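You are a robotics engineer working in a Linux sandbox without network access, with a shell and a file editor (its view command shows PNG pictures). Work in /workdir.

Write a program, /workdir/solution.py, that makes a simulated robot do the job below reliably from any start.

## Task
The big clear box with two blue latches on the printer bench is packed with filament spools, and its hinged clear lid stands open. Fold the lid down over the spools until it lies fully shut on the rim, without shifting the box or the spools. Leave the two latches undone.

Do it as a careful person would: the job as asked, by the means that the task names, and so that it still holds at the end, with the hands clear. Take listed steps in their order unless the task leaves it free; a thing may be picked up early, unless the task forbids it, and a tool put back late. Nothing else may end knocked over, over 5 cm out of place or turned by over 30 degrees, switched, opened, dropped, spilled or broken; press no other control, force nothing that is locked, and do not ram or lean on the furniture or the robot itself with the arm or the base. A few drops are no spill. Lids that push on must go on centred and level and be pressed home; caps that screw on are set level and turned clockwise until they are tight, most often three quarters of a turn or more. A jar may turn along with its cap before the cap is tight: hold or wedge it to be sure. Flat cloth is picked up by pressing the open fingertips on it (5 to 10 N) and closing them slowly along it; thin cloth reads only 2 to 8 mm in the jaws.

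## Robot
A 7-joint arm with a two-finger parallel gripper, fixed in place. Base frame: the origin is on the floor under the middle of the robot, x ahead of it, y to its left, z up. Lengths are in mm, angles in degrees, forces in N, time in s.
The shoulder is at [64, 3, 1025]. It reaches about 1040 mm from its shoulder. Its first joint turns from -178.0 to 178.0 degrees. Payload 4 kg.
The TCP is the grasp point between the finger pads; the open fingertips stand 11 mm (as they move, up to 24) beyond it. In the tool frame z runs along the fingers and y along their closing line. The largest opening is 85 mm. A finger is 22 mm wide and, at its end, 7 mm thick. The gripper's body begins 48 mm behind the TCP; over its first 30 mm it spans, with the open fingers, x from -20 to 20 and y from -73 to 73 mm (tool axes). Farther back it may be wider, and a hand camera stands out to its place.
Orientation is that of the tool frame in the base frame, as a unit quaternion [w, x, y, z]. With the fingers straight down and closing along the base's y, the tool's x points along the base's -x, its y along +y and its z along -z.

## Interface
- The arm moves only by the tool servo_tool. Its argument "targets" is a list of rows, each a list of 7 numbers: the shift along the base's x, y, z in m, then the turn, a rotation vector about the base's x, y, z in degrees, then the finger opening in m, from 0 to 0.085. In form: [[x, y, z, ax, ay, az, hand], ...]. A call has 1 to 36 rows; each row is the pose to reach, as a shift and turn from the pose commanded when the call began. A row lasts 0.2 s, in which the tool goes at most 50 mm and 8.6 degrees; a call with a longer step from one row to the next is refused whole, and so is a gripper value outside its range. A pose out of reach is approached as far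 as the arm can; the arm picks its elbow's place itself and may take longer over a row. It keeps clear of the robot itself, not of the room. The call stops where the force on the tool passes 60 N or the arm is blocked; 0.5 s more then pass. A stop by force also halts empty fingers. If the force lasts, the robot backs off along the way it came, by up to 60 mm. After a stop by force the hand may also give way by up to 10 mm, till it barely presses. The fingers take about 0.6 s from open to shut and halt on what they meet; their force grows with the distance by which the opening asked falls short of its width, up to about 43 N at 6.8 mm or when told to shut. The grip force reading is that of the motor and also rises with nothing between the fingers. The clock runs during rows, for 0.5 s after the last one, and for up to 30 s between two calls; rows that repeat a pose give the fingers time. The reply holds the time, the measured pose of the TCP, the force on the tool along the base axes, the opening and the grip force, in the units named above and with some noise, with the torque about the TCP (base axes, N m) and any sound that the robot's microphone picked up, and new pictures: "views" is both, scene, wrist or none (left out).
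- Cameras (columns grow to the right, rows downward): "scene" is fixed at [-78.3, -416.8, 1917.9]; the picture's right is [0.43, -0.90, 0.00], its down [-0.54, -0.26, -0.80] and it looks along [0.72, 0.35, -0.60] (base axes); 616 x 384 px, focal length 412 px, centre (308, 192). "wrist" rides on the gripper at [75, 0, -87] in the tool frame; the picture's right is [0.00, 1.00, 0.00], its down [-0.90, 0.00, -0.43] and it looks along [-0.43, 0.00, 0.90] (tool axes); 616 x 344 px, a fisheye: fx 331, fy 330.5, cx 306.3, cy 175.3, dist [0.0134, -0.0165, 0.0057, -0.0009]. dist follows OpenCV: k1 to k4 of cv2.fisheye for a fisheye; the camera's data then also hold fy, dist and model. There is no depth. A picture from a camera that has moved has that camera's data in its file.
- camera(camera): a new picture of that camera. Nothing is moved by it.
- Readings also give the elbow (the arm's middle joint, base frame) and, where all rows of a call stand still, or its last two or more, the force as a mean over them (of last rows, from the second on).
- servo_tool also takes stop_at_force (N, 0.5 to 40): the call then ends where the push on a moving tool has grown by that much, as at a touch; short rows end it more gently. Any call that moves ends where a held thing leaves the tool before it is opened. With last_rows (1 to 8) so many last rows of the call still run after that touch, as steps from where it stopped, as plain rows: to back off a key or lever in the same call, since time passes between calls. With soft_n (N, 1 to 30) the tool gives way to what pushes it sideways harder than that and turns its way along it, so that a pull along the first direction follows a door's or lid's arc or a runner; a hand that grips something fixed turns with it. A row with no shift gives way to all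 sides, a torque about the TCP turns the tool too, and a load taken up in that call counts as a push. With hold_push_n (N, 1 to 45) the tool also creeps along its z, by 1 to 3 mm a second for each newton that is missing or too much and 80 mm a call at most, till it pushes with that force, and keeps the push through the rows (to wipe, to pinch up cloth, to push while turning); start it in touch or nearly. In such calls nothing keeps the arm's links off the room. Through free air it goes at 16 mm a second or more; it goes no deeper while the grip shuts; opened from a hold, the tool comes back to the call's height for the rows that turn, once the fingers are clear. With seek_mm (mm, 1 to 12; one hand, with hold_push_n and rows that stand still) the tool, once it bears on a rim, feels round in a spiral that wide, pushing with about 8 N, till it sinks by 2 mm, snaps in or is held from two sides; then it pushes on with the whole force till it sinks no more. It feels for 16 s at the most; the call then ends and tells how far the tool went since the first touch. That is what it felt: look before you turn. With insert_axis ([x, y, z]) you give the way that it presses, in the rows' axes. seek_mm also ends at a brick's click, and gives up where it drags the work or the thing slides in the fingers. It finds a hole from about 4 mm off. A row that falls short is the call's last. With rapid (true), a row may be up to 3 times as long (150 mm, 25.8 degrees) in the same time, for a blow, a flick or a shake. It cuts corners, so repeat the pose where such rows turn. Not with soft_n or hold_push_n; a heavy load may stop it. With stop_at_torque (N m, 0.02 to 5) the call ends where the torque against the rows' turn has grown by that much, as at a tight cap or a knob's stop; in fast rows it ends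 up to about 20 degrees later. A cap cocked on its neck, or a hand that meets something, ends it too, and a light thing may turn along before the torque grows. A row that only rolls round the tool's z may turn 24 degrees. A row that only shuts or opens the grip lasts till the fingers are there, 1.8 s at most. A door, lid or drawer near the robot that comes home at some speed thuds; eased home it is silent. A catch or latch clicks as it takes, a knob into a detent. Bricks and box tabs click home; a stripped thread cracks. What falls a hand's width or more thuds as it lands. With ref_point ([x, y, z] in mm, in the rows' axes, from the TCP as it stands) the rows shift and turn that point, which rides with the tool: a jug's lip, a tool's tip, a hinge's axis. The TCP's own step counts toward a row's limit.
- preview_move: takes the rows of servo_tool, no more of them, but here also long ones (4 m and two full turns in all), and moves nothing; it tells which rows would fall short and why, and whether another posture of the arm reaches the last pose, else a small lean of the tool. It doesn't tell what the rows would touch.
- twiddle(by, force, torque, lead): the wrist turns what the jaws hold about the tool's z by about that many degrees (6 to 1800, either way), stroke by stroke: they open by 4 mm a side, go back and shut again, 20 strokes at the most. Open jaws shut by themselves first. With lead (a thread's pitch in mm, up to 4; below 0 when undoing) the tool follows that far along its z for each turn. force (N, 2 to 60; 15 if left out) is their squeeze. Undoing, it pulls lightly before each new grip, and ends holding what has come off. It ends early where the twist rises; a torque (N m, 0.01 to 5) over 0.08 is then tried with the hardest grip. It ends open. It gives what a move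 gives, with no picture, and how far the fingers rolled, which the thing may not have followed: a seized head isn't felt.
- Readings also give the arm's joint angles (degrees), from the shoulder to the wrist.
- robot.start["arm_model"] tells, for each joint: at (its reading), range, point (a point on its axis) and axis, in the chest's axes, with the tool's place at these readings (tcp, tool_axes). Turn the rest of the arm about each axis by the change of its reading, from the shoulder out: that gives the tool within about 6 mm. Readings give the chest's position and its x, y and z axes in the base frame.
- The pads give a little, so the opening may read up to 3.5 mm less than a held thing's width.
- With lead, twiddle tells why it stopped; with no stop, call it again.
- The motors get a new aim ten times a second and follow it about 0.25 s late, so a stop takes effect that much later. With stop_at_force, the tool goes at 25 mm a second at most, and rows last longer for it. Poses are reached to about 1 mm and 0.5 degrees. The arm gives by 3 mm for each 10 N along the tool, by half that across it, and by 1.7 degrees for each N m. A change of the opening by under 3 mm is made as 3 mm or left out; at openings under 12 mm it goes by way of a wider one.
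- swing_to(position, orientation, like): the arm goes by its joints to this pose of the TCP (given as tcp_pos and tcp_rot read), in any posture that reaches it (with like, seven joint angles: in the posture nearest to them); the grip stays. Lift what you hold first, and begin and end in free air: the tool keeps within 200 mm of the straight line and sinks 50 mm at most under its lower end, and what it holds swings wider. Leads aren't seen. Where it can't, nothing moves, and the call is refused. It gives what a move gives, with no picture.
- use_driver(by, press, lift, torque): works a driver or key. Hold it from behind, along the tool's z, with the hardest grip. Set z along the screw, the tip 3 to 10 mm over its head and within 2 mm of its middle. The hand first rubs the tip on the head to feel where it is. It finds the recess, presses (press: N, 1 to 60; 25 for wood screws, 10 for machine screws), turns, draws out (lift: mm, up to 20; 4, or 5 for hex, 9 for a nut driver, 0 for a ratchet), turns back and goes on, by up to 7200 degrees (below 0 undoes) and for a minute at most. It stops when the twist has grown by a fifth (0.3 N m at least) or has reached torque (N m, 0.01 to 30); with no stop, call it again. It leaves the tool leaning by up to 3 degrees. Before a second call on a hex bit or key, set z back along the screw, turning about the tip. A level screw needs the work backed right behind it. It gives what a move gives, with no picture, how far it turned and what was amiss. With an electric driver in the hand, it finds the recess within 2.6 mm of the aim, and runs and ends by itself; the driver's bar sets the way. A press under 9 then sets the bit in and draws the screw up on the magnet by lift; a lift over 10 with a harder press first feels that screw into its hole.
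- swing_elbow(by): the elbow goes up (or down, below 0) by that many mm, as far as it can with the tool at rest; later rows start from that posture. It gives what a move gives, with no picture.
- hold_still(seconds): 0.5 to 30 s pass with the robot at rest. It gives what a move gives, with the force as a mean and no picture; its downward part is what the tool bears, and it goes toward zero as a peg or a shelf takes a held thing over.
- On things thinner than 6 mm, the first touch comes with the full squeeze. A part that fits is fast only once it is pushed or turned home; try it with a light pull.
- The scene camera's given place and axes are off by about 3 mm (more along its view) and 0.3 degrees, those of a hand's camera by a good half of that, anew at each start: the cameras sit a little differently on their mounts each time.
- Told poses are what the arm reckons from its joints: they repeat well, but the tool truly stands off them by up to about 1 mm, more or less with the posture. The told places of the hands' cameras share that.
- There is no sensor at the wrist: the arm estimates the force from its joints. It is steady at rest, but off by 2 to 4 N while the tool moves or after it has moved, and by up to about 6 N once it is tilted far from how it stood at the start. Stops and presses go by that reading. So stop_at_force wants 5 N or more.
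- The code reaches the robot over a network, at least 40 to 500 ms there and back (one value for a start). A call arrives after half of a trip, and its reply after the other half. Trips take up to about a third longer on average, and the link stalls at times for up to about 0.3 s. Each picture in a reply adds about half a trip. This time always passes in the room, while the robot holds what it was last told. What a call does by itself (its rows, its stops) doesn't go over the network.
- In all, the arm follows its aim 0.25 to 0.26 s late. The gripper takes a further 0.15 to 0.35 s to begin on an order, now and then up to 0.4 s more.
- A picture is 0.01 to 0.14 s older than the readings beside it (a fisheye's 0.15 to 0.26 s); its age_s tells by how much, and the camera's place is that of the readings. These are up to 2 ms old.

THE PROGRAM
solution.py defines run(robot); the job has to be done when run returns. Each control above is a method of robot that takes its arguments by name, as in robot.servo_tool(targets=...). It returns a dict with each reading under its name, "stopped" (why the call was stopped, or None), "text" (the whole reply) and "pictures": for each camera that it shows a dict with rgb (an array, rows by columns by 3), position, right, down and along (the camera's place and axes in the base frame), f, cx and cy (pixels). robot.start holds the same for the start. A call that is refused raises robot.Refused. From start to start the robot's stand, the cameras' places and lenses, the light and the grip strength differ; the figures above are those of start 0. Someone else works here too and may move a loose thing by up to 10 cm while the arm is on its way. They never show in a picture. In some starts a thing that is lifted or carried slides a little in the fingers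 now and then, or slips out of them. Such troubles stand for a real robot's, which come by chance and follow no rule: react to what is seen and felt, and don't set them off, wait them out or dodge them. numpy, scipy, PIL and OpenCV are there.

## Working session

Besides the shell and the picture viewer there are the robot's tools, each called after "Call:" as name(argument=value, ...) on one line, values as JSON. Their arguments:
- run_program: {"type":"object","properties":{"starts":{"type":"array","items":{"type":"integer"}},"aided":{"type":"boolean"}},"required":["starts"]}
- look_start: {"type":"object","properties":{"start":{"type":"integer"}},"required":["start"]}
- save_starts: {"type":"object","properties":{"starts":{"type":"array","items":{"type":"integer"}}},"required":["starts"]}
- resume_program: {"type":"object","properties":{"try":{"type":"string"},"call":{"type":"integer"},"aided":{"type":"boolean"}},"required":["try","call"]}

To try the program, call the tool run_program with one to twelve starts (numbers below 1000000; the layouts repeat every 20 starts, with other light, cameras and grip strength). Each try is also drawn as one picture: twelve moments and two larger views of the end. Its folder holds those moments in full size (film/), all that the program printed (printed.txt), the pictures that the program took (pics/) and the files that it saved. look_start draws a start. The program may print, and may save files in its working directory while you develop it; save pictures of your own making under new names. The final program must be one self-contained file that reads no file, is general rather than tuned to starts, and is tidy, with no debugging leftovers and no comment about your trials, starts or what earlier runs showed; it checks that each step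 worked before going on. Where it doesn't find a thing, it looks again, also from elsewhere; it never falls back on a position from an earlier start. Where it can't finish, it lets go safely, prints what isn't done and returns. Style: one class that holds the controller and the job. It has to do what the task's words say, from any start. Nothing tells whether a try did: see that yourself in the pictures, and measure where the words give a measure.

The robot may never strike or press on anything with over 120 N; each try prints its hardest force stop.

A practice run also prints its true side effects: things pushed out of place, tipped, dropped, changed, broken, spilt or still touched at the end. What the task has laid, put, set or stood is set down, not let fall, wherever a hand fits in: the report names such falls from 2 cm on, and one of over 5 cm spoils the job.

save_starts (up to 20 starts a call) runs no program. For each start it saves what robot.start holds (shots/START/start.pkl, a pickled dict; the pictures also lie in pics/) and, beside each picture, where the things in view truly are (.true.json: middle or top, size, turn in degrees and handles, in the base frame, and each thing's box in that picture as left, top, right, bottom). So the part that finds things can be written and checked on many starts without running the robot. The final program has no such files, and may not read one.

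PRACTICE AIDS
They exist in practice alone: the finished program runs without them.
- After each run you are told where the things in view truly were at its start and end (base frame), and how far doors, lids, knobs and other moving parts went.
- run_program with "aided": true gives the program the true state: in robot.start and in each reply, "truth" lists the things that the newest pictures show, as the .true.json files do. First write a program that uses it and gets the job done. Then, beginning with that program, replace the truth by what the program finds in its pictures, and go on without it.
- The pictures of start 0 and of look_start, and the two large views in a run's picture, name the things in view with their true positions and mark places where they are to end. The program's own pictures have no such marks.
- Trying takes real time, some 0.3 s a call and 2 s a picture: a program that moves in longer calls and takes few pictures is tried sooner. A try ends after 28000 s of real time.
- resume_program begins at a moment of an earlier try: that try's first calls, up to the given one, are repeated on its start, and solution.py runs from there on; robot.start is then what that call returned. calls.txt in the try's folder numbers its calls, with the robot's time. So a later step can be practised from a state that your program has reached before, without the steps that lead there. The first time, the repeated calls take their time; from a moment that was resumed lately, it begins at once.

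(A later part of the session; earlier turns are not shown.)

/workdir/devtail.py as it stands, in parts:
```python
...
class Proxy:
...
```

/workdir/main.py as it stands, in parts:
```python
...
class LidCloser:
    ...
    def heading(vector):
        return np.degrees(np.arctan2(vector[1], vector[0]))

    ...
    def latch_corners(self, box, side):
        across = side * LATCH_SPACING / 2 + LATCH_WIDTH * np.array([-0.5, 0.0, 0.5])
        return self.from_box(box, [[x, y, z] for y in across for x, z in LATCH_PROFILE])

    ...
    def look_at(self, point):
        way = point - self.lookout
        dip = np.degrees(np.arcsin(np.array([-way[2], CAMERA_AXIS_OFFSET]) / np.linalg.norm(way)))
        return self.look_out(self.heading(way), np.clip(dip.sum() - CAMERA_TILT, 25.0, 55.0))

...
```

Call:
run_program(starts=[0,2], aided=true)

```text
start 0: the program crashed; ended at 2 s after 2 calls; force stops 0; side effects: none; picture: runs/015_start0/film.png
truly, at the start (base frame, mm): clear dry box lid middle [728.0, -235.0, 1279.0], turned to 60.0 degrees (shut 0.0, open 88.0); clear dry box left latch middle [430.0, -45.0, 1087.0], turned to 100.0 degrees (shut 0.0, open 100.0); filament spool middle [660.0, -25.0, 968.0], turned -136.0 degrees; filament spool middle [660.0, -100.0, 968.0], turned -136.0 degrees; clear dry box middle [640.0, -235.0, 990.0], turned -90.0 degrees; filament spool middle [660.0, -215.0, 968.0], turned -136.0 degrees; clear dry box right latch middle [430.0, -425.0, 1087.0], turned to 100.0 degrees (shut 0.0, open 100.0)
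truly, at the end (base frame, mm): clear dry box lid middle [728.0, -235.0, 1279.0], turned to 60.0 degrees (shut 0.0, open 88.0); clear dry box left latch middle [430.0, -45.0, 1087.0], turned to 100.0 degrees (shut 0.0, open 100.0); filament spool middle [660.0, -25.0, 968.0], turned -136.0 degrees; filament spool middle [660.0, -100.0, 968.0], turned -136.0 degrees; clear dry box middle [640.0, -235.0, 990.0], turned -90.0 degrees; filament spool middle [660.0, -215.0, 968.0], turned -136.0 degrees; clear dry box right latch middle [430.0, -425.0, 1087.0], turned to 100.0 degrees (shut 0.0, open 100.0)
truly, parts that move: clear dry box lid turns from 0 (shut) to 88 (open) degrees: 60 at the start, 60 to 60 on the way, 60 at the end; clear dry box left latch turns from 0 (shut) to 100 (open) degrees: 100 at the start, 100 to 100 on the way, 100 at the end; clear dry box right latch turns from 0 (shut) to 100 (open) degrees: 100 at the start, 100 to 100 on the way, 100 at the end
start [([660.0, -25.0, 968.0], -136.0, 90), ([660.0, -100.0, 968.0], -136.0, 90), ([660.0, -215.0, 968.0], -136.0, 90)]
Traceback (most recent call last):
  File "solution.py", line 8, in run
    show(r["time"], r)
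         ~^^^^^^^^
KeyError: 'time'

start 2: the program crashed; ended at 1 s after 2 calls; force stops 0; side effects: none; picture: runs/015_start2/film.png
truly, at the start (base frame, mm): clear dry box lid middle [716.0, 313.0, 1279.0], turned to 60.0 degrees (shut 0.0, open 88.0); clear dry box right latch middle [640.0, -32.0, 1087.0], turned to 100.0 degrees (shut 0.0, open 100.0); clear dry box left latch middle [371.0, 237.0, 1087.0], turned to 100.0 degrees (shut 0.0, open 100.0); filament spool middle [732.0, 202.0, 968.0], turned -91.0 degrees; clear dry box middle [654.0, 251.0, 990.0], turned -45.0 degrees; filament spool middle [810.0, 124.0, 968.0], turned -91.0 degrees; filament spool middle [654.0, 279.0, 968.0], turned -91.0 degrees
truly, at the end (base frame, mm): clear dry box lid middle [716.0, 313.0, 1279.0], turned to 60.0 degrees (shut 0.0, open 88.0); clear dry box right latch middle [640.0, -32.0, 1087.0], turned to 100.0 degrees (shut 0.0, open 100.0); clear dry box left latch middle [371.0, 237.0, 1087.0], turned to 100.0 degrees (shut 0.0, open 100.0); filament spool middle [732.0, 202.0, 968.0], turned -91.0 degrees; clear dry box middle [654.0, 251.0, 990.0], turned -45.0 degrees; filament spool middle [810.0, 124.0, 968.0], turned -91.0 degrees; filament spool middle [654.0, 279.0, 968.0], turned -91.0 degrees
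truly, parts that move: clear dry box lid turns from 0 (shut) to 88 (open) degrees: 60 at the start, 60 to 60 on the way, 60 at the end; clear dry box right latch turns from 0 (shut) to 100 (open) degrees: 100 at the start, 100 to 100 on the way, 100 at the end; clear dry box left latch turns from 0 (shut) to 100 (open) degrees: 100 at the start, 100 to 100 on the way, 100 at the end
start [([732.0, 202.0, 968.0], -91.0, 90), ([810.0, 124.0, 968.0], -91.0, 90), ([654.0, 279.0, 968.0], -91.0, 90)]
Traceback (most recent call last):
  File "solution.py", line 8, in run
    show(r["time"], r)
         ~^^^^^^^^
KeyError: 'time'
```

```bash
cd /workdir && cp main.py solution.py
```

```text
(no output)
```

```bash
cd /workdir && cat > solution.py <<'EOF'
def run(robot):
    def show(tag, r):
        print(tag, [(t["centre"], t.get("yaw"), t.get("tilt")) for t in r["truth"] if "spool" in t["name"]][:3])
    show("start", robot.start)
    for s in (10, 30, 30, 10):
        t = robot.hold_still(seconds=s)["time"]
        show(t, robot.camera(camera="scene"))
EOF
```

```text
(no output)
```

Call:
run_program(starts=[0,2], aided=true)

```text
start 0: the program ran to its end; ended at 85 s after 8 calls; force stops 0; side effects: none; picture: runs/016_start0/film.png
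truly, at the start (base frame, mm): clear dry box lid middle [728.0, -235.0, 1279.0], turned to 60.0 degrees (shut 0.0, open 88.0); clear dry box left latch middle [430.0, -45.0, 1087.0], turned to 100.0 degrees (shut 0.0, open 100.0); filament spool middle [660.0, -25.0, 968.0], turned -136.0 degrees; filament spool middle [660.0, -100.0, 968.0], turned -136.0 degrees; clear dry box middle [640.0, -235.0, 990.0], turned -90.0 degrees; filament spool middle [660.0, -215.0, 968.0], turned -136.0 degrees; clear dry box right latch middle [430.0, -425.0, 1087.0], turned to 100.0 degrees (shut 0.0, open 100.0)
truly, at the end (base frame, mm): clear dry box lid middle [728.0, -235.0, 1279.0], turned to 60.0 degrees (shut 0.0, open 88.0); clear dry box left latch middle [430.0, -45.0, 1087.0], turned to 100.0 degrees (shut 0.0, open 100.0); filament spool middle [660.0, -25.0, 968.0], turned -136.0 degrees; filament spool middle [660.0, -100.0, 968.0], turned -136.0 degrees; clear dry box middle [640.0, -235.0, 990.0], turned -90.0 degrees; filament spool middle [660.0, -215.0, 968.0], turned -136.0 degrees; clear dry box right latch middle [430.0, -425.0, 1087.0], turned to 100.0 degrees (shut 0.0, open 100.0)
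truly, parts that move: clear dry box lid turns from 0 (shut) to 88 (open) degrees: 60 at the start, 60 to 60 on the way, 60 at the end; clear dry box left latch turns from 0 (shut) to 100 (open) degrees: 100 at the start, 100 to 100 on the way, 100 at the end; clear dry box right latch turns from 0 (shut) to 100 (open) degrees: 100 at the start, 100 to 100 on the way, 100 at the end
start [([660.0, -25.0, 968.0], -136.0, 90), ([660.0, -100.0, 968.0], -136.0, 90), ([660.0, -215.0, 968.0], -136.0, 90)]
10.7 [([660.0, -25.0, 968.0], -136.0, 90), ([660.0, -100.0, 968.0], -136.0, 90), ([660.0, -215.0, 968.0], -136.0, 90)]
41.9 [([660.0, -25.0, 968.0], -136.0, 90), ([660.0, -100.0, 968.0], -136.0, 90), ([660.0, -215.0, 968.0], -136.0, 90)]
73.2 [([660.0, -25.0, 968.0], -136.0, 90), ([660.0, -100.0, 968.0], -136.0, 90), ([660.0, -215.0, 968.0], -136.0, 90)]
84.5 [([660.0, -25.0, 968.0], -136.0, 90), ([660.0, -100.0, 968.0], -136.0, 90), ([660.0, -215.0, 968.0], -136.0, 90)]

start 2: the program ran to its end; ended at 83 s after 8 calls; force stops 0; side effects: none; picture: runs/016_start2/film.png
truly, at the start (base frame, mm): clear dry box lid middle [716.0, 313.0, 1279.0], turned to 60.0 degrees (shut 0.0, open 88.0); clear dry box right latch middle [640.0, -32.0, 1087.0], turned to 100.0 degrees (shut 0.0, open 100.0); clear dry box left latch middle [371.0, 237.0, 1087.0], turned to 100.0 degrees (shut 0.0, open 100.0); filament spool middle [732.0, 202.0, 968.0], turned -91.0 degrees; clear dry box middle [654.0, 251.0, 990.0], turned -45.0 degrees; filament spool middle [810.0, 124.0, 968.0], turned -91.0 degrees; filament spool middle [654.0, 279.0, 968.0], turned -91.0 degrees
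truly, at the end (base frame, mm): clear dry box lid middle [716.0, 313.0, 1279.0], turned to 60.0 degrees (shut 0.0, open 88.0); clear dry box right latch middle [640.0, -32.0, 1087.0], turned to 100.0 degrees (shut 0.0, open 100.0); clear dry box left latch middle [371.0, 237.0, 1087.0], turned to 100.0 degrees (shut 0.0, open 100.0); filament spool middle [732.0, 202.0, 968.0], turned -91.0 degrees; clear dry box middle [654.0, 251.0, 990.0], turned -45.0 degrees; filament spool middle [810.0, 124.0, 968.0], turned -91.0 degrees; filament spool middle [654.0, 279.0, 968.0], turned -91.0 degrees
truly, parts that move: clear dry box lid turns from 0 (shut) to 88 (open) degrees: 60 at the start, 60 to 60 on the way, 60 at the end; clear dry box right latch turns from 0 (shut) to 100 (open) degrees: 100 at the start, 100 to 100 on the way, 100 at the end; clear dry box left latch turns from 0 (shut) to 100 (open) degrees: 100 at the start, 100 to 100 on the way, 100 at the end
start [([732.0, 202.0, 968.0], -91.0, 90), ([810.0, 124.0, 968.0], -91.0, 90), ([654.0, 279.0, 968.0], -91.0, 90)]
10.6 [([732.0, 202.0, 968.0], -91.0, 90), ([810.0, 124.0, 968.0], -91.0, 90), ([654.0, 279.0, 968.0], -91.0, 90)]
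41.4 [([732.0, 202.0, 968.0], -91.0, 90), ([810.0, 124.0, 968.0], -91.0, 90), ([654.0, 279.0, 968.0], -91.0, 90)]
72.2 [([732.0, 202.0, 968.0], -91.0, 90), ([810.0, 124.0, 968.0], -91.0, 90), ([654.0, 279.0, 968.0], -91.0, 90)]
83.0 [([732.0, 202.0, 968.0], -91.0, 90), ([810.0, 124.0, 968.0], -91.0, 90), ([654.0, 279.0, 968.0], -91.0, 90)]
```

```bash
cd /workdir && cp main.py solution.py
```

```text
(no output)
```

```bash
cd /workdir && cat -n main.py
```

```text
     1	"""Fold the lid of the clear filament box shut by its bar handle.
     2	
     3	The two blue latches tell where the box and its hinge are, and the dark handle
     4	tells how far the lid stands open. The jaws enclose the handle loosely, lead it
     5	round the hinge and press it home. The latches are never touched.
     6	
     7	Lengths are in mm, angles in degrees and forces in N. The box frame has its
     8	origin in the middle of the hinge, x toward the front, y along the hinge and z
     9	up. A box pose is [x, y, z, heading of the box's x] in the base frame.
    10	"""
    11	from itertools import combinations
    12	
    13	import cv2
    14	import numpy as np
    15	from scipy.ndimage import map_coordinates
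    16	from scipy.optimize import approx_fprime, least_squares
    17	from scipy.spatial.transform import Rotation
    18	
    19	UP = np.array([0.0, 0.0, 1.0])
    20	
    21	# Shape of the box. The profile is the side outline (x, z) of an undone latch.
    22	LATCH_SPACING = 380.0
    23	LATCH_WIDTH = 98.0
    24	LATCH_PROFILE = np.array([[357.0, -32.5], [356.2, -37.0], [403.5, -45.5],
    25	                          [406.5, -28.7], [402.1, -27.9]])
    26	HANDLE_RADIUS = 380.0       # from the hinge to the bar
    27	HANDLE_HALF_SPAN = 40.0
    28	HANDLE_LEG = 22.0
    29	HANDLE_BEND = 10.0
    30	BAR_THICKNESS = 10.0
    31	
    32	# The hand.
    33	WRIST_TO_TCP = 310.0
    34	CAMERA_TILT = 25.5          # of the camera's axis toward the fingers
    35	CAMERA_AXIS_OFFSET = 163.0  # of that axis from the wrist point
    36	JAWS_WIDE = 85.0
    37	JAWS_APPROACH = 32.0
    38	JAWS_LOOSE = BAR_THICKNESS + 4.0
    39	HOLD_PITCH = ((0.0, 40.0), (31.0, 24.0))  # lid angles, and the fingers' pitch at them
    40	HOLD_BACK = 12.0            # TCP behind the bar, so that the tips spare the lid
    41	CLEAR_BACK = 85.0           # TCP behind the bar, so that the hand is clear of it
    42	
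    43	# Joint angles for looking round, the first counted from the working direction.
    44	# They keep the elbow up and a little to the right, away from the robot's mast.
    45	LOOKOUT_POSTURE = np.array([25.0, -17.0, 10.0, 68.0, 0.0, 88.0, 0.0])
    46	SEARCH_SWEEP = ((0.0, 48.0), (55.0, 48.0), (25.0, 30.0), (-15.0, 42.0))  # pan, pitch
    47	ATTEMPTS = 4
    48	ENTRY_ANGLE = 57.0          # where the hand joins the handle's arc
    49	PARKING_ANGLE = 20.0        # how high it rises on that arc to be clear
    50	NEARLY_SHUT = 3.0
    51	PRESS_AIM = -5.0            # past shut, since the hand gives as it presses
    52	SHUT_TOLERANCE = 1.5
    53	PRESS_FORCES = (8.0, 16.0, 28.0, 40.0)
    54	
    55	
    56	class LidCloser:
    57	    """The controller and the job. A step that fails raises RuntimeError."""
    58	
    59	    def __init__(self, robot):
    60	        self.robot = robot
    61	        self.reply = robot.start
    62	        self.adopt_measured_pose()
    63	        self.shoulder = np.add(self.reply["chest position"],
    64	                               self.reply["arm_model"]["point"][1])
    65	        self.ahead = self.heading(self.position - self.shoulder)
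    66	        # The wrist point from which the hand looks round, high and near the robot.
    67	        self.lookout = (self.shoulder + 600.0 * UP
    68	                        + self.pointing(self.ahead, 0.0).apply([0.0, 0.0, 125.0]))
    69	        self.box = None
    70	        self.box_stayed = False  # whether two looks in a row found it in the same place
    71	        self.departure = None    # the pose from which the hand set out toward the lid
    72	        self.back = None         # how far the TCP is behind the handle's arc, while on it
    73	        self.taken_at = None     # the lid's angle when it was taken, while it is held
    74	        self.clicked = False
    75	
    76	    # ---------------------------------------------------------------- the job
    77	
    78	    def run(self):
    79	        """Shut the lid, starting over with a fresh look if a step fails."""
    80	        if self.succeeds(self.raise_hand):
    81	            for _ in range(ATTEMPTS):
    82	                if self.succeeds(self.shut_lid):
    83	                    print("Done: the lid lies shut and the hand is clear.")
    84	                    return
    85	                if not self.succeeds(self.withdraw):
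    86	                    break
    87	        print("Not done: the lid could not be shut and confirmed.")
    88	
    89	    def succeeds(self, step):
    90	        try:
    91	            step()
    92	        except (RuntimeError, self.robot.Refused) as trouble:
    93	            print(f"Step {step.__name__} failed: {trouble}")
    94	            return False
    95	        return True
    96	
    97	    def shut_lid(self):
    98	        self.find_box()
    99	        self.take_handle(self.find_lid_angle())
   100	        self.lower_lid()
   101	        self.press_home()
   102	        self.let_go()
   103	        self.confirm_shut()
   104	        self.withdraw()
   105	
   106	    def raise_hand(self):
   107	        """Rise clear of the rim, tipping the fingers forward to ease the wrist."""
   108	        right = self.pointing(self.ahead, 0.0).apply([0.0, 1.0, 0.0])
   109	        tip = Rotation.from_rotvec(18.0 * right, degrees=True)
   110	        self.travel(self.line(self.position + 110.0 * UP, tip * self.rotation), JAWS_WIDE)
   111	
   112	    def find_box(self):
   113	        """Look round for the pair of latches, then measure each in a view of its own."""
   114	        pictures = []
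   115	        for pan, pitch in SEARCH_SWEEP:
   116	            pictures += [self.look_out(self.ahead + pan, pitch), self.picture("scene")]
   117	            rough = self.fit_box(pictures, least_overlap=0.6)
   118	            if rough is None:
   119	                continue
   120	            latches = [self.latch_corners(rough, side).mean(axis=0) for side in (-1, 1)]
   121	            latches.sort(key=lambda latch: abs(self.heading(latch - self.lookout) - self.ahead))
   122	            close_ups = [self.look_at(latch) for latch in latches]
   123	            box = self.fit_box(close_ups, least_overlap=0.8)
   124	            if box is not None:
   125	                if self.box is not None:
   126	                    self.box_stayed = np.linalg.norm(box[:3] - self.box[:3]) < 15.0
   127	                self.box = box
   128	                return
   129	            pictures = close_ups
   130	        raise RuntimeError("the two blue latches were not found")
   131	
   132	    def find_lid_angle(self):
   133	        """Search the handle's arc from above, then from lower down in front."""
   134	        heading = self.box[3] + 180.0 + self.slant()
   135	        rotation = self.pointing(heading, 20.0)
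   136	        eye = self.bar_position(60.0) - self.pointing(heading, 54.0).apply([0.0, 0.0, 180.0])
   137	        self.departure = self.position, self.rotation
   138	        self.feel_way(self.line(eye - rotation.apply(self.camera_mount()), rotation), JAWS_WIDE)
   139	        angle = self.lid_angle_in(self.picture("wrist"))
   140	        if angle is None and not self.box_stayed:
   141	            raise RuntimeError("the handle is not in sight, so the box may have been moved")
   142	        self.feel_way(self.line(*self.hand_pose(ENTRY_ANGLE, CLEAR_BACK)), JAWS_APPROACH)
   143	        self.back = CLEAR_BACK
   144	        for station in (ENTRY_ANGLE, 45.0, 25.0, 5.0):
   145	            if angle is None:
   146	                self.feel_way(self.arc(station), JAWS_APPROACH)
   147	                angle = self.lid_angle_in(self.picture("wrist"))
   148	        if angle is None:
   149	            raise RuntimeError("the lid's handle was not found")
   150	        return angle
   151	
   152	    def take_handle(self, angle):
   153	        """Straddle the bar, feel that it is there, and loosen the jaws so it can turn."""
   154	        self.feel_way(self.arc(angle), JAWS_APPROACH)
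   155	        self.back = HOLD_BACK
   156	        self.feel_way(self.line(*self.hand_pose(angle, HOLD_BACK), 5.0), JAWS_APPROACH, touch=8.0)
   157	        width = self.set_jaws(0.0)
   158	        if abs(width - BAR_THICKNESS) > 4.0:
   159	            raise RuntimeError(f"the jaws shut to {width:.1f} mm, which is not the handle")
   160	        self.taken_at = angle
   161	        self.set_jaws(JAWS_LOOSE)
   162	        if angle > SHUT_TOLERANCE:
   163	            self.clicked = False
   164	
   165	    def lower_lid(self):
   166	        if self.hand_angle() > NEARLY_SHUT:
   167	            self.feel_way(self.arc(NEARLY_SHUT), JAWS_LOOSE, touch=30.0)
   168	
   169	    def press_home(self):
   170	        """Ease the lid onto the rim, pressing harder only while it has not clicked."""
   171	        for force in PRESS_FORCES:
   172	            path = self.line(*self.hand_pose(PRESS_AIM, HOLD_BACK), 1.5)
   173	            if not self.travel(path, JAWS_LOOSE, touch=force):
   174	                raise RuntimeError("the lid was not felt to land on the rim")
   175	            if self.clicked:
   176	                return
   177	
   178	    def let_go(self):
   179	        """Open the jaws and draw back. A lid held halfway would fall, so it goes back up first."""
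   180	        if self.taken_at is not None and self.hand_angle() > NEARLY_SHUT:
   181	            self.travel(self.arc(self.taken_at), JAWS_LOOSE, touch=30.0)
   182	        self.taken_at = None
   183	        if self.back == HOLD_BACK:
   184	            self.set_jaws(JAWS_APPROACH)
   185	            away = self.rotation.apply([0.0, 0.0, HOLD_BACK - CLEAR_BACK])
   186	            self.travel(self.line(self.position + away, self.rotation, 10.0), JAWS_APPROACH)
   187	            self.back = CLEAR_BACK
   188	
   189	    def confirm_shut(self):
   190	        """See that the lid has stayed down now that it is free."""
   191	        for station in (0.0, 4.0, 8.0):
   192	            self.travel(self.arc(station), JAWS_WIDE)
   193	            angle = self.lid_angle_in(self.picture("wrist"))
   194	            if angle is not None and angle <= SHUT_TOLERANCE:
   195	                return
   196	        raise RuntimeError("the lid was not seen to lie shut")
   197	
   198	    def withdraw(self):
   199	        """Let go and get clear: outside the handle's arc, or back the way the hand came."""
   200	        self.let_go()
   201	        if self.back is not None:
   202	            self.travel(self.arc(max(self.hand_angle(), PARKING_ANGLE)), JAWS_WIDE)
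   203	        elif self.departure is not None:
   204	            self.travel(self.line(*self.departure), JAWS_WIDE)
   205	        self.back = self.departure = None
   206	
   207	    # --------------------------------------------------------------- geometry
   208	
   209	    @staticmethod
   210	    def heading(vector):
   211	        return np.degrees(np.arctan2(vector[1], vector[0]))
   212	
   213	    @staticmethod
   214	    def pointing(heading, pitch):
   215	        """Tool orientation with the camera on top; the pitch is counted down from level."""
   216	        return Rotation.from_euler("ZYZ", [heading, 90.0 + pitch, 180.0], degrees=True)
   217	
   218	    @staticmethod
   219	    def from_box(box, points):
   220	        cos, sin = np.cos(np.radians(box[3])), np.sin(np.radians(box[3]))
   221	        return box[:3] + np.dot(points, [[cos, sin, 0.0], [-sin, cos, 0.0], UP])
   222	
   223	    def from_lid(self, angle, points):
   224	        """Where points, given in the box frame for a shut lid, are at this lid angle."""
   225	        return self.from_box(self.box, Rotation.from_euler("y", -angle, degrees=True).apply(points))
   226	
   227	    def bar_position(self, angle):
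   228	        return self.from_lid(angle, [HANDLE_RADIUS, 0.0, 0.0])
   229	
   230	    def latch_corners(self, box, side):
   231	        across = side * LATCH_SPACING / 2 + LATCH_WIDTH * np.array([-0.5, 0.0, 0.5])
   232	        return self.from_box(box, [[x, y, z] for y in across for x, z in LATCH_PROFILE])
   233	
   234	    def slant(self):
   235	        """How far the hand turns from square to the box toward the arm's own direction."""
   236	        bearing = self.heading(self.bar_position(30.0) - self.shoulder)
   237	        return np.clip(((bearing - self.box[3]) % 360.0 - 180.0) / 2, -35.0, 35.0)
   238	
   239	    def hand_pose(self, angle, back):
   240	        """The pose with the jaws across the bar and the TCP that far behind it."""
   241	        slant = self.slant()
   242	        roll = -np.copysign(90.0, slant)  # the side that the last joint has room for
   243	        rotation = (self.pointing(self.box[3] + 180.0, np.interp(angle, *HOLD_PITCH))
   244	                    * Rotation.from_euler("XZ", [slant / 2, roll], degrees=True))
   245	        return self.bar_position(angle) - rotation.apply([0.0, 0.0, back]), rotation
   246	
   247	    def hand_angle(self):
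   248	        """The lid angle at which the hand stands on the handle's arc."""
   249	        bar = self.position + self.rotation.apply([0.0, 0.0, self.back]) - self.box[:3]
   250	        return np.degrees(np.arctan2(bar[2], np.hypot(bar[0], bar[1])))
   251	
   252	    def camera_mount(self):
   253	        """The hand camera's place in the tool frame."""
   254	        start = self.robot.start
   255	        offset = np.subtract(start["pictures"]["wrist"]["position"], start["tcp_pos"])
   256	        return Rotation.from_quat(np.roll(start["tcp_rot"], -1)).inv().apply(offset)
   257	
   258	    # ----------------------------------------------------------------- motion
   259	
   260	    def adopt_measured_pose(self):
   261	        self.position = np.array(self.reply["tcp_pos"], dtype=float)
   262	        self.rotation = Rotation.from_quat(np.roll(self.reply["tcp_rot"], -1))
   263	
   264	    def line(self, position, rotation, step=25.0):
   265	        """Poses on the straight way from the commanded pose."""
   266	        shift = position - self.position
   267	        turn = (rotation * self.rotation.inv()).as_rotvec()
   268	        count = 1 + int(max(np.linalg.norm(shift) / step, np.degrees(np.linalg.norm(turn)) / 7.0))
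   269	        return [(self.position + part * shift, Rotation.from_rotvec(part * turn) * self.rotation)
   270	                for part in np.arange(1, count + 1) / count]
   271	
   272	    def arc(self, angle):
   273	        """Poses round the hinge, from where the hand stands to this lid angle."""
   274	        begin = self.hand_angle()
   275	        angles = np.linspace(begin, angle, 2 + int(abs(angle - begin) / 2.5))
   276	        poses = [self.hand_pose(between, self.back) for between in angles]
   277	        return self.line(*poses[0]) + poses[1:]
   278	
   279	    def travel(self, poses, opening, touch=None):
   280	        """Go through the poses. Returns whether a touch of that force ended the move."""
   281	        poses = poses + poses[-1:] * 2
   282	        guard = {} if touch is None else {"stop_at_force": touch}
   283	        for first in range(0, len(poses), 36):
   284	            stretch = poses[first:first + 36]
   285	            rows = [np.r_[(position - self.position) / 1000.0,
   286	                          (rotation * self.rotation.inv()).as_rotvec(degrees=True),
   287	                          opening / 1000.0].tolist() for position, rotation in stretch]
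   288	            self.reply = self.robot.servo_tool(targets=rows, **guard)
   289	            self.clicked |= "click" in str(self.reply.get("heard", ""))
   290	            self.position, self.rotation = stretch[-1]
   291	            stopped = self.reply["stopped"]
   292	            if stopped:
   293	                self.adopt_measured_pose()
   294	                if guard and "force" in stopped:
   295	                    return True
   296	                raise RuntimeError(stopped)
   297	            if "out of reach" in self.reply["text"]:
   298	                self.adopt_measured_pose()
   299	                if np.linalg.norm(self.position - poses[-1][0]) < 3.0:
   300	                    return False
   301	                raise RuntimeError("the arm fell short of its aim")
   302	        return False
   303	
   304	    def feel_way(self, poses, opening, touch=12.0):
   305	        """A slow move that must meet nothing."""
   306	        if self.travel(poses, opening, touch):
   307	            raise RuntimeError("the hand met resistance where the way should be free")
   308	
   309	    def set_jaws(self, opening):
   310	        self.travel([(self.position, self.rotation)] * 3, opening)
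   311	        return self.reply["grip_width"]
   312	
   313	    def picture(self, camera):
   314	        return self.robot.camera(camera=camera)["pictures"][camera]
   315	
   316	    def look_out(self, heading, pitch):
   317	        """Swing to the lookout point, by the joints so that the elbow cannot drift, and look."""
   318	        rotation = self.pointing(heading, pitch)
   319	        self.reply = self.robot.swing_to(
   320	            position=(self.lookout + rotation.apply([0.0, 0.0, WRIST_TO_TCP])).tolist(),
   321	            orientation=np.roll(rotation.as_quat(), 1).tolist(),
   322	            like=(LOOKOUT_POSTURE + np.r_[self.ahead, np.zeros(6)]).tolist())
   323	        self.adopt_measured_pose()
   324	        if self.reply["stopped"]:
   325	            raise RuntimeError(self.reply["stopped"])
   326	        return self.picture("wrist")
   327	
   328	    def look_at(self, point):
   329	        way = point - self.lookout
   330	        dip = np.degrees(np.arcsin(np.array([-way[2], CAMERA_AXIS_OFFSET]) / np.linalg.norm(way)))
   331	        return self.look_out(self.heading(way), np.clip(dip.sum() - CAMERA_TILT, 25.0, 55.0))
   332	
   333	    # ----------------------------------------------------------------- vision
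   334	
   335	    @staticmethod
   336	    def lens(picture, off_axis):
   337	        """Distance from the picture's centre, in focal lengths, of a ray (radians off axis)."""
   338	        if picture.get("model") == "fisheye":
   339	            return off_axis * np.polyval([*picture["dist"][::-1], 1.0], off_axis ** 2)
   340	        return np.tan(off_axis)
   341	
   342	    def project(self, picture, points):
   343	        """Pixel (column, row) of points in the base frame."""
   344	        axes = np.column_stack([picture["right"], picture["down"], picture["along"]])
   345	        seen = (points - picture["position"]) @ axes
   346	        aside = np.linalg.norm(seen[..., :2], axis=-1, keepdims=True) + 1e-9
   347	        spread = self.lens(picture, np.minimum(np.arctan2(aside, seen[..., 2:]), 1.4))
   348	        focal = [picture["f"], picture.get("fy", picture["f"])]
   349	        return seen[..., :2] / aside * spread * focal + [picture["cx"], picture["cy"]]
   350	
   351	    def ray(self, picture, pixel):
   352	        """Direction in the base frame in which a pixel looks."""
   353	        focal = [picture["f"], picture.get("fy", picture["f"])]
   354	        x, y = (pixel - [picture["cx"], picture["cy"]]) / focal
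   355	        spread = np.hypot(x, y) + 1e-9
   356	        table = np.linspace(0.0, 1.4, 200)
   357	        off_axis = np.interp(spread, self.lens(picture, table), table)
   358	        aside = (x * picture["right"] + y * picture["down"]) / spread
   359	        return np.cos(off_axis) * picture["along"] + np.sin(off_axis) * aside
   360	
   361	    @staticmethod
   362	    def centroid(outline):
   363	        moments = cv2.moments(outline)
   364	        return np.array([moments["m10"], moments["m01"]]) / max(moments["m00"], 1e-9)
   365	
   366	    @staticmethod
   367	    def overlap(first, second):
   368	        """Intersection over union of two convex outlines."""
   369	        areas = cv2.contourArea(first), cv2.contourArea(second)
   370	        shared = np.clip(cv2.intersectConvexConvex(first, second)[0], 0.0, min(areas))
   371	        return shared / (sum(areas) - shared)
   372	
   373	    @staticmethod
   374	    def blue_patches(picture):
   375	        """Convex outlines of solid blue patches, cut at several depths of blue."""
   376	        red, green, blue = cv2.split(cv2.GaussianBlur(np.float32(picture["rgb"]), (0, 0), 0.8))
   377	        blueness = (blue - red) / (blue + red + 20.0) * (blue > 1.12 * green)
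   378	        patches = []
   379	        for level in (0.15, 0.24, 0.36):
   380	            mask = cv2.morphologyEx(np.uint8(blueness > level), cv2.MORPH_OPEN, np.ones((3, 3)))
   381	            contours = cv2.findContours(mask, cv2.RETR_EXTERNAL, cv2.CHAIN_APPROX_SIMPLE)[0]
   382	            for contour in sorted(contours, key=cv2.contourArea)[-10:]:
   383	                outline = cv2.convexHull(np.float32(contour))
   384	                if cv2.contourArea(contour) > max(80.0, 0.8 * cv2.contourArea(outline)):
   385	                    patches.append(outline)
   386	        return patches
   387	
   388	    def latch_outline(self, picture, box, side):
   389	        return cv2.convexHull(np.float32(self.project(picture, self.latch_corners(box, side))))
   390	
   391	    def box_guesses(self, views):
   392	        """Poses that put the latches, level and rightly spaced, on the rays to two patches."""
   393	        rays = []
   394	        for picture, patches in views:
   395	            middles = []
   396	            for middle in map(self.centroid, patches):
   397	                if all(np.linalg.norm(middle - other) > 2.0 for other in middles):
   398	                    middles.append(middle)
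   399	            rays += [(picture["position"], self.ray(picture, middle)) for middle in middles]
   400	        # Each downward ray as its point on the floor and its shift per mm of height.
   401	        lines = [(eye - way * eye[2] / way[2], way / way[2]) for eye, way in rays if way[2] < -0.2]
   402	        latch_x, latch_z = LATCH_PROFILE.mean(axis=0)
   403	        for (foot_a, slope_a), (foot_b, slope_b) in combinations(lines, 2):
   404	            gap, growth = foot_a - foot_b, slope_a - slope_b
   405	            heights = np.roots([growth @ growth, 2 * gap @ growth, gap @ gap - LATCH_SPACING ** 2])
   406	            for height in heights[np.isreal(heights)].real:
   407	                middle = (foot_a + foot_b + height * (slope_a + slope_b)) / 2
   408	                if 250.0 < np.linalg.norm(middle - self.shoulder) < 900.0:
   409	                    front = np.cross(gap + height * growth, UP) / LATCH_SPACING
   410	                    front *= np.sign(front @ (self.shoulder - middle))
   411	                    yield np.r_[middle - latch_x * front - latch_z * UP, self.heading(front)]
   412	
   413	    def latch_matches(self, views, box, least_overlap):
   414	        """(overlap, side, picture, patch) wherever a latch of this box falls on a patch."""
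   415	        matches = []
   416	        for picture, patches in views:
   417	            for side in (-1, 1):
   418	                outline = self.latch_outline(picture, box, side)
   419	                overlaps = [self.overlap(outline, patch) for patch in patches]
   420	                if max(overlaps, default=0.0) >= least_overlap:
   421	                    matches.append((max(overlaps), side, picture, patches[np.argmax(overlaps)]))
   422	        return matches
   423	
   424	    def fit_box(self, pictures, least_overlap):
   425	        """The box pose that best explains the blue patches; None unless both latches show."""
   426	        views = [(picture, self.blue_patches(picture)) for picture in pictures]
   427	
   428	        def support(box):
   429	            return sum(match[0] ** 3 for match in self.latch_matches(views, box, 0.4))
   430	
   431	        def misses(box):
   432	            return np.concatenate([
   433	                self.centroid(self.latch_outline(picture, box, side)) - self.centroid(patch)
   434	                for _, side, picture, patch in matches])
   435	
   436	        guess = max(self.box_guesses(views), key=support, default=None)
   437	        if guess is None:
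   438	            return None
   439	        matches = self.latch_matches(views, guess, least_overlap - 0.1)
   440	        if len({match[1] for match in matches}) < 2:
   441	            return None
   442	        box = least_squares(misses, guess, lambda box: approx_fprime(box, misses, 0.1),
   443	                            loss="soft_l1").x
   444	        sides = {match[1] for match in self.latch_matches(views, box, least_overlap)}
   445	        return box if len(sides) == 2 else None
   446	
   447	    @staticmethod
   448	    def handle_spine():
   449	        """Points along the middle of the bent handle, in the box frame for a shut lid."""
   450	        bend_x, bend_y = HANDLE_RADIUS - HANDLE_BEND, HANDLE_HALF_SPAN - HANDLE_BEND
   451	        half = ([(HANDLE_RADIUS, y) for y in np.arange(1.0, bend_y, 2.0)]
   452	                + [(bend_x + HANDLE_BEND * np.cos(turn), bend_y + HANDLE_BEND * np.sin(turn))
   453	                   for turn in np.linspace(0.0, np.pi / 2, 8)]
   454	                + [(x, HANDLE_HALF_SPAN)
   455	                   for x in np.arange(HANDLE_RADIUS - HANDLE_LEG + 4.0, bend_x, 2.0)])
   456	        return np.array([[x, side * y, 0.0] for x, y in half for side in (-1, 1)])
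   457	
   458	    def handle_edge(self, picture, angle):
   459	        """Pixels on the handle's outline at this lid angle, and their outward normals."""
   460	        spine = self.from_lid(angle, self.handle_spine())
   461	        centres = self.project(picture, spine)
   462	        distances = np.linalg.norm(spine - picture["position"], axis=1)
   463	        radii = picture["f"] * BAR_THICKNESS / 2 / distances
   464	        turns = np.radians(np.arange(0.0, 360.0, 15.0))
   465	        normals = np.tile(np.column_stack([np.cos(turns), np.sin(turns)]), (len(spine), 1, 1))
   466	        rims = centres[:, None] + radii[:, None, None] * normals
   467	        outer = (np.linalg.norm(rims[:, :, None] - centres, axis=-1) / radii).min(axis=-1) > 0.99
   468	        return rims[outer], normals[outer]
   469	
   470	    def handle_match(self, picture):
   471	        """(score, lid angle) at which the handle's outline best encloses something dark."""
   472	        grey = cv2.GaussianBlur(np.float32(picture["rgb"]).mean(axis=2), (0, 0), 0.8)
   473	        light = np.log(grey + 10.0)
   474	        along, across = (grid.ravel() for grid in np.mgrid[-9.0:9.1:1.5, -3.5:3.6:0.5])
   475	        nudged = np.column_stack([np.full(along.size, HANDLE_RADIUS), along, across])
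   476	        best = (0.0, 0.0)
   477	        for angle in np.arange(-3.0, 92.0):
   478	            middle = self.project(picture, self.bar_position(angle))
   479	            if np.any(middle < 10.0) or np.any(middle > np.subtract(light.shape[::-1], 10.0)):
   480	                continue
   481	            edge, normals = self.handle_edge(picture, angle)
   482	            shifts = self.project(picture, self.from_lid(angle, nudged)) - middle
   483	            outside, inside = (
   484	                map_coordinates(light, (edge + reach * normals + shifts[:, None]).T[::-1],
   485	                                order=1, mode="nearest") for reach in (2.0, -2.0))
   486	            scores = np.tanh((outside - inside) / 0.3).mean(axis=0)
   487	            top = np.argmax(scores)
   488	            best = max(best, (scores[top], angle + np.degrees(across[top] / HANDLE_RADIUS)))
   489	        return best
   490	
   491	    def lid_angle_in(self, picture):
   492	        score, angle = self.handle_match(picture)
   493	        return angle if score > 0.8 else None
   494	
   495	
   496	def run(robot):
   497	    LidCloser(robot).run()
```

```bash
cd /workdir && ls && ls runs | tail -30 && cat mk.py hook1.py hook2.py
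```

```text
__pycache__
aided1.py
cal.py
cmpfit.py
crop.py
devtail.py
fitm.py
geo.py
hook1.py
hook2.py
kin.py
main.py
main_v2.py
main_v3.py
mk.py
off1.py
pics
plan2.py
plan3.py
plan4.py
plan5.py
plan6.py
runs
sheet.py
shots
showlog.py
solution.py
start0
tab.py
008_start2
009_start0
009_start1
009_start2
010_start0
010_start1
010_start2
011_start0
011_start1
011_start2
012_start1000
012_start1021
012_start1042
012_start1063
012_start1084
012_start1105
012_start1126
012_start1147
012_start1168
012_start1189
012_start1210
012_start1231
013_start1210
014_start0
014_start1210
014_start2
015_start0
015_start2
016_start0
016_start2
import sys
open('solution.py','w').write(open('main.py').read()+open('devtail.py').read().replace('#HOOK',open(sys.argv[1]).read() if len(sys.argv)>1 else ''))
ATTEMPTS = 5
Base = Dev
class Dev(Base):
    n = 0
    def shut_lid(self):
        self.n += 1; print('attempt', self.n); super().shut_lid()
    def fit_box(self, p, least_overlap):
        return None if self.n == 1 else super().fit_box(p, least_overlap)
    def find_lid_angle(self):
        a = super().find_lid_angle(); return a + 6 if self.n == 2 else a
    def lower_lid(self):
        if self.n == 3:
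            self.travel(self.arc(35.), JAWS_LOOSE, touch=30.0); raise RuntimeError('injected')
        super().lower_lid()
    def confirm_shut(self):
        if self.n == 4: raise RuntimeError('injected')
        super().confirm_shut()
Base = Dev
class Dev(Base):
    n = 0
    def find_box(self):
        self.n += 1; print('attempt', self.n); super().find_box()
        if self.n == 1:
            self.box[:3] = self.from_box(self.box, [-95.0, 0, 0])
        if self.n == 2:
            self.box[:3] = self.from_box(self.box, [-40.0, 60.0, 0])
```

```bash
cd /workdir && python3 - <<'E'
s=open('main.py').read()
old='''            latches = [self.latch_corners(rough, side).mean(axis=0) for side in (-1, 1)]
            latches.sort(key=lambda latch: abs(self.heading(latch - self.lookout) - self.ahead))
            close_ups = [self.look_at(latch) for latch in latches]
'''
new='''            close_ups = [self.look_at(self.latch_corners(rough, side).mean(axis=0))
                         for side in (1, -1)]
'''
assert old in s
s=s.replace(old,new)
s=s.replace("LOOKOUT_POSTURE = np.array([25.0,","LOOKOUT_POSTURE = np.array([30.0,")
open('main.py','w').write(s)
E
cat devtail.py; ls runs/014_start0 runs/014_start0/film runs/014_start0/pics; cat runs/014_start0/calls.txt; cat shots/0/pics/*scene.true.json | head -120
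```

```text
import pickle, inspect
class Proxy:
    def __init__(s, robot):
        s.r = robot; s.start = robot.start; s.Refused = robot.Refused; s.log = [('start', robot.start)]
    def __getattr__(s, name):
        def call(**kw):
            r = getattr(s.r, name)(**kw)
            tag = [f.function for f in inspect.stack(0)[1:6] if f.function not in ('travel', 'move', 'picture', 'feel_way', 'approach')][0]
            s.log.append((tag + ('' if name == 'servo_tool' else ':' + name), r)); return r
        return call
class Dev(LidCloser):
    def fit_box(self, pictures, least_overlap):
        b = super().fit_box(pictures, least_overlap)
        print('box', None if b is None else (b.round(1).tolist(), [round(float(m[0]), 2) for m in self.latch_matches([(p, self.blue_patches(p)) for p in pictures], b, .4)])); return b
    def handle_match(self, p):
        m = super().handle_match(p); print('handle', np.round(m, 2)); return m
#HOOK
def run(robot):
    p = Proxy(robot)
    try:
        Dev(p).run()
    finally:
        pickle.dump(p.log, open('log.pkl', 'wb'))
        for t, r in p.log:
            for l in r['text'].split('\n'):
                if any(w in l for w in ('leant', 'heard', 'reach', 'blocked')): print(t, l)
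runs/014_start0:
calls.txt
film
film.png
log.pkl
pics
printed.txt
solution.py

runs/014_start0/film:
00_0s.png
01_10s.png
02_11s.png
03_16s.png
04_28s.png
05_35s.png
06_42s.png
07_62s.png
08_67s.png
09_72s.png
10_78s.png
11_78s.png

runs/014_start0/pics:
000_scene.json
000_scene.png
000_wrist.json
000_wrist.png
004_wrist.json
004_wrist.png
005_scene.json
005_scene.png
007_wrist.json
007_wrist.png
009_wrist.json
009_wrist.png
013_wrist.json
013_wrist.png
029_wrist.json
029_wrist.png
1 2.1 s servo_tool
2 10.0 s swing_to
3 10.3 s camera
4 10.8 s camera
5 12.6 s swing_to
6 12.9 s camera
7 15.5 s swing_to
8 15.8 s camera
9 28.1 s servo_tool
10 28.4 s camera
11 32.6 s servo_tool
12 34.8 s servo_tool
13 39.1 s servo_tool
14 42.3 s servo_tool
15 45.2 s servo_tool
16 61.6 s servo_tool
17 66.9 s servo_tool
18 69.2 s servo_tool
19 72.0 s servo_tool
20 74.1 s servo_tool
21 74.4 s camera
22 78.0 s servo_tool
{"time_s": 0.0, "things": [{"name": "clear dry box lid", "centre": [728.0, -235.0, 1279.0], "handles": [[628.0, -235.0, 1454.0]], "moves": "turns", "axis": [0.0, 1.0, 0.0], "pivot": [818.0, -235.0, 1125.0], "now": 60.0, "shut_open": [0.0, 88.0], "box": [262, 136, 525, 259]}, {"name": "clear dry box left latch", "centre": [430.0, -45.0, 1087.0], "handles": [[416.0, -45.0, 1082.0]], "moves": "turns", "axis": [0.0, -1.0, 0.0], "pivot": [459.0, -45.0, 1093.0], "now": 100.0, "shut_open": [0.0, 100.0]}, {"name": "filament spool", "centre": [660.0, -25.0, 968.0], "size": [198.0, 198.0, 65.0], "yaw": -136.0, "tilt": 90, "foot_top_z": [869.0, 1067.0], "box": [273, 240, 319, 311]}, {"name": "filament spool", "centre": [660.0, -100.0, 968.0], "size": [198.0, 198.0, 65.0], "yaw": -136.0, "tilt": 90, "foot_top_z": [869.0, 1067.0], "box": [296, 248, 344, 319]}, {"name": "clear dry box", "centre":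 [640.0, -235.0, 990.0], "size": [576.0, 356.0, 250.0], "yaw": -90.0, "tilt": 0, "foot_top_z": [865.0, 1115.0], "box": [249, 202, 491, 384]}, {"name": "filament spool", "centre": [660.0, -215.0, 968.0], "size": [198.0, 198.0, 65.0], "yaw": -136.0, "tilt": 90, "foot_top_z": [869.0, 1067.0], "box": [333, 260, 380, 336]}, {"name": "clear dry box right latch", "centre": [430.0, -425.0, 1087.0], "handles": [[416.0, -425.0, 1082.0]], "moves": "turns", "axis": [0.0, -1.0, 0.0], "pivot": [459.0, -425.0, 1093.0], "now": 100.0, "shut_open": [0.0, 100.0], "box": [392, 353, 445, 384]}]}
```

```bash
cd /workdir && cat > hook3.py <<'E'
_get = Proxy.__getattr__
def _spy(s, name):
    inner = _get(s, name)
    def call(**kw):
        r = inner(**kw)
        if name != 'camera':
            q = s.r.camera(camera='scene')
            tr = q.get('truth')
            things = tr.get('things', tr) if isinstance(tr, dict) else tr
            try:
                print(s.log[-1][0], q['time'], [(t['name'][-5:], t['centre'], t.get('yaw'), t.get('tilt'), t.get('now')) for t in things if 'spool' in t['name'] or 'lid' in t['name']])
            except Exception as e:
                print('truth', repr(tr)[:600])
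        return r
    return call
Proxy.__getattr__ = _spy
E
python3 mk.py hook3.py && python3 -c "import solution"
```

```text
(no output)
```

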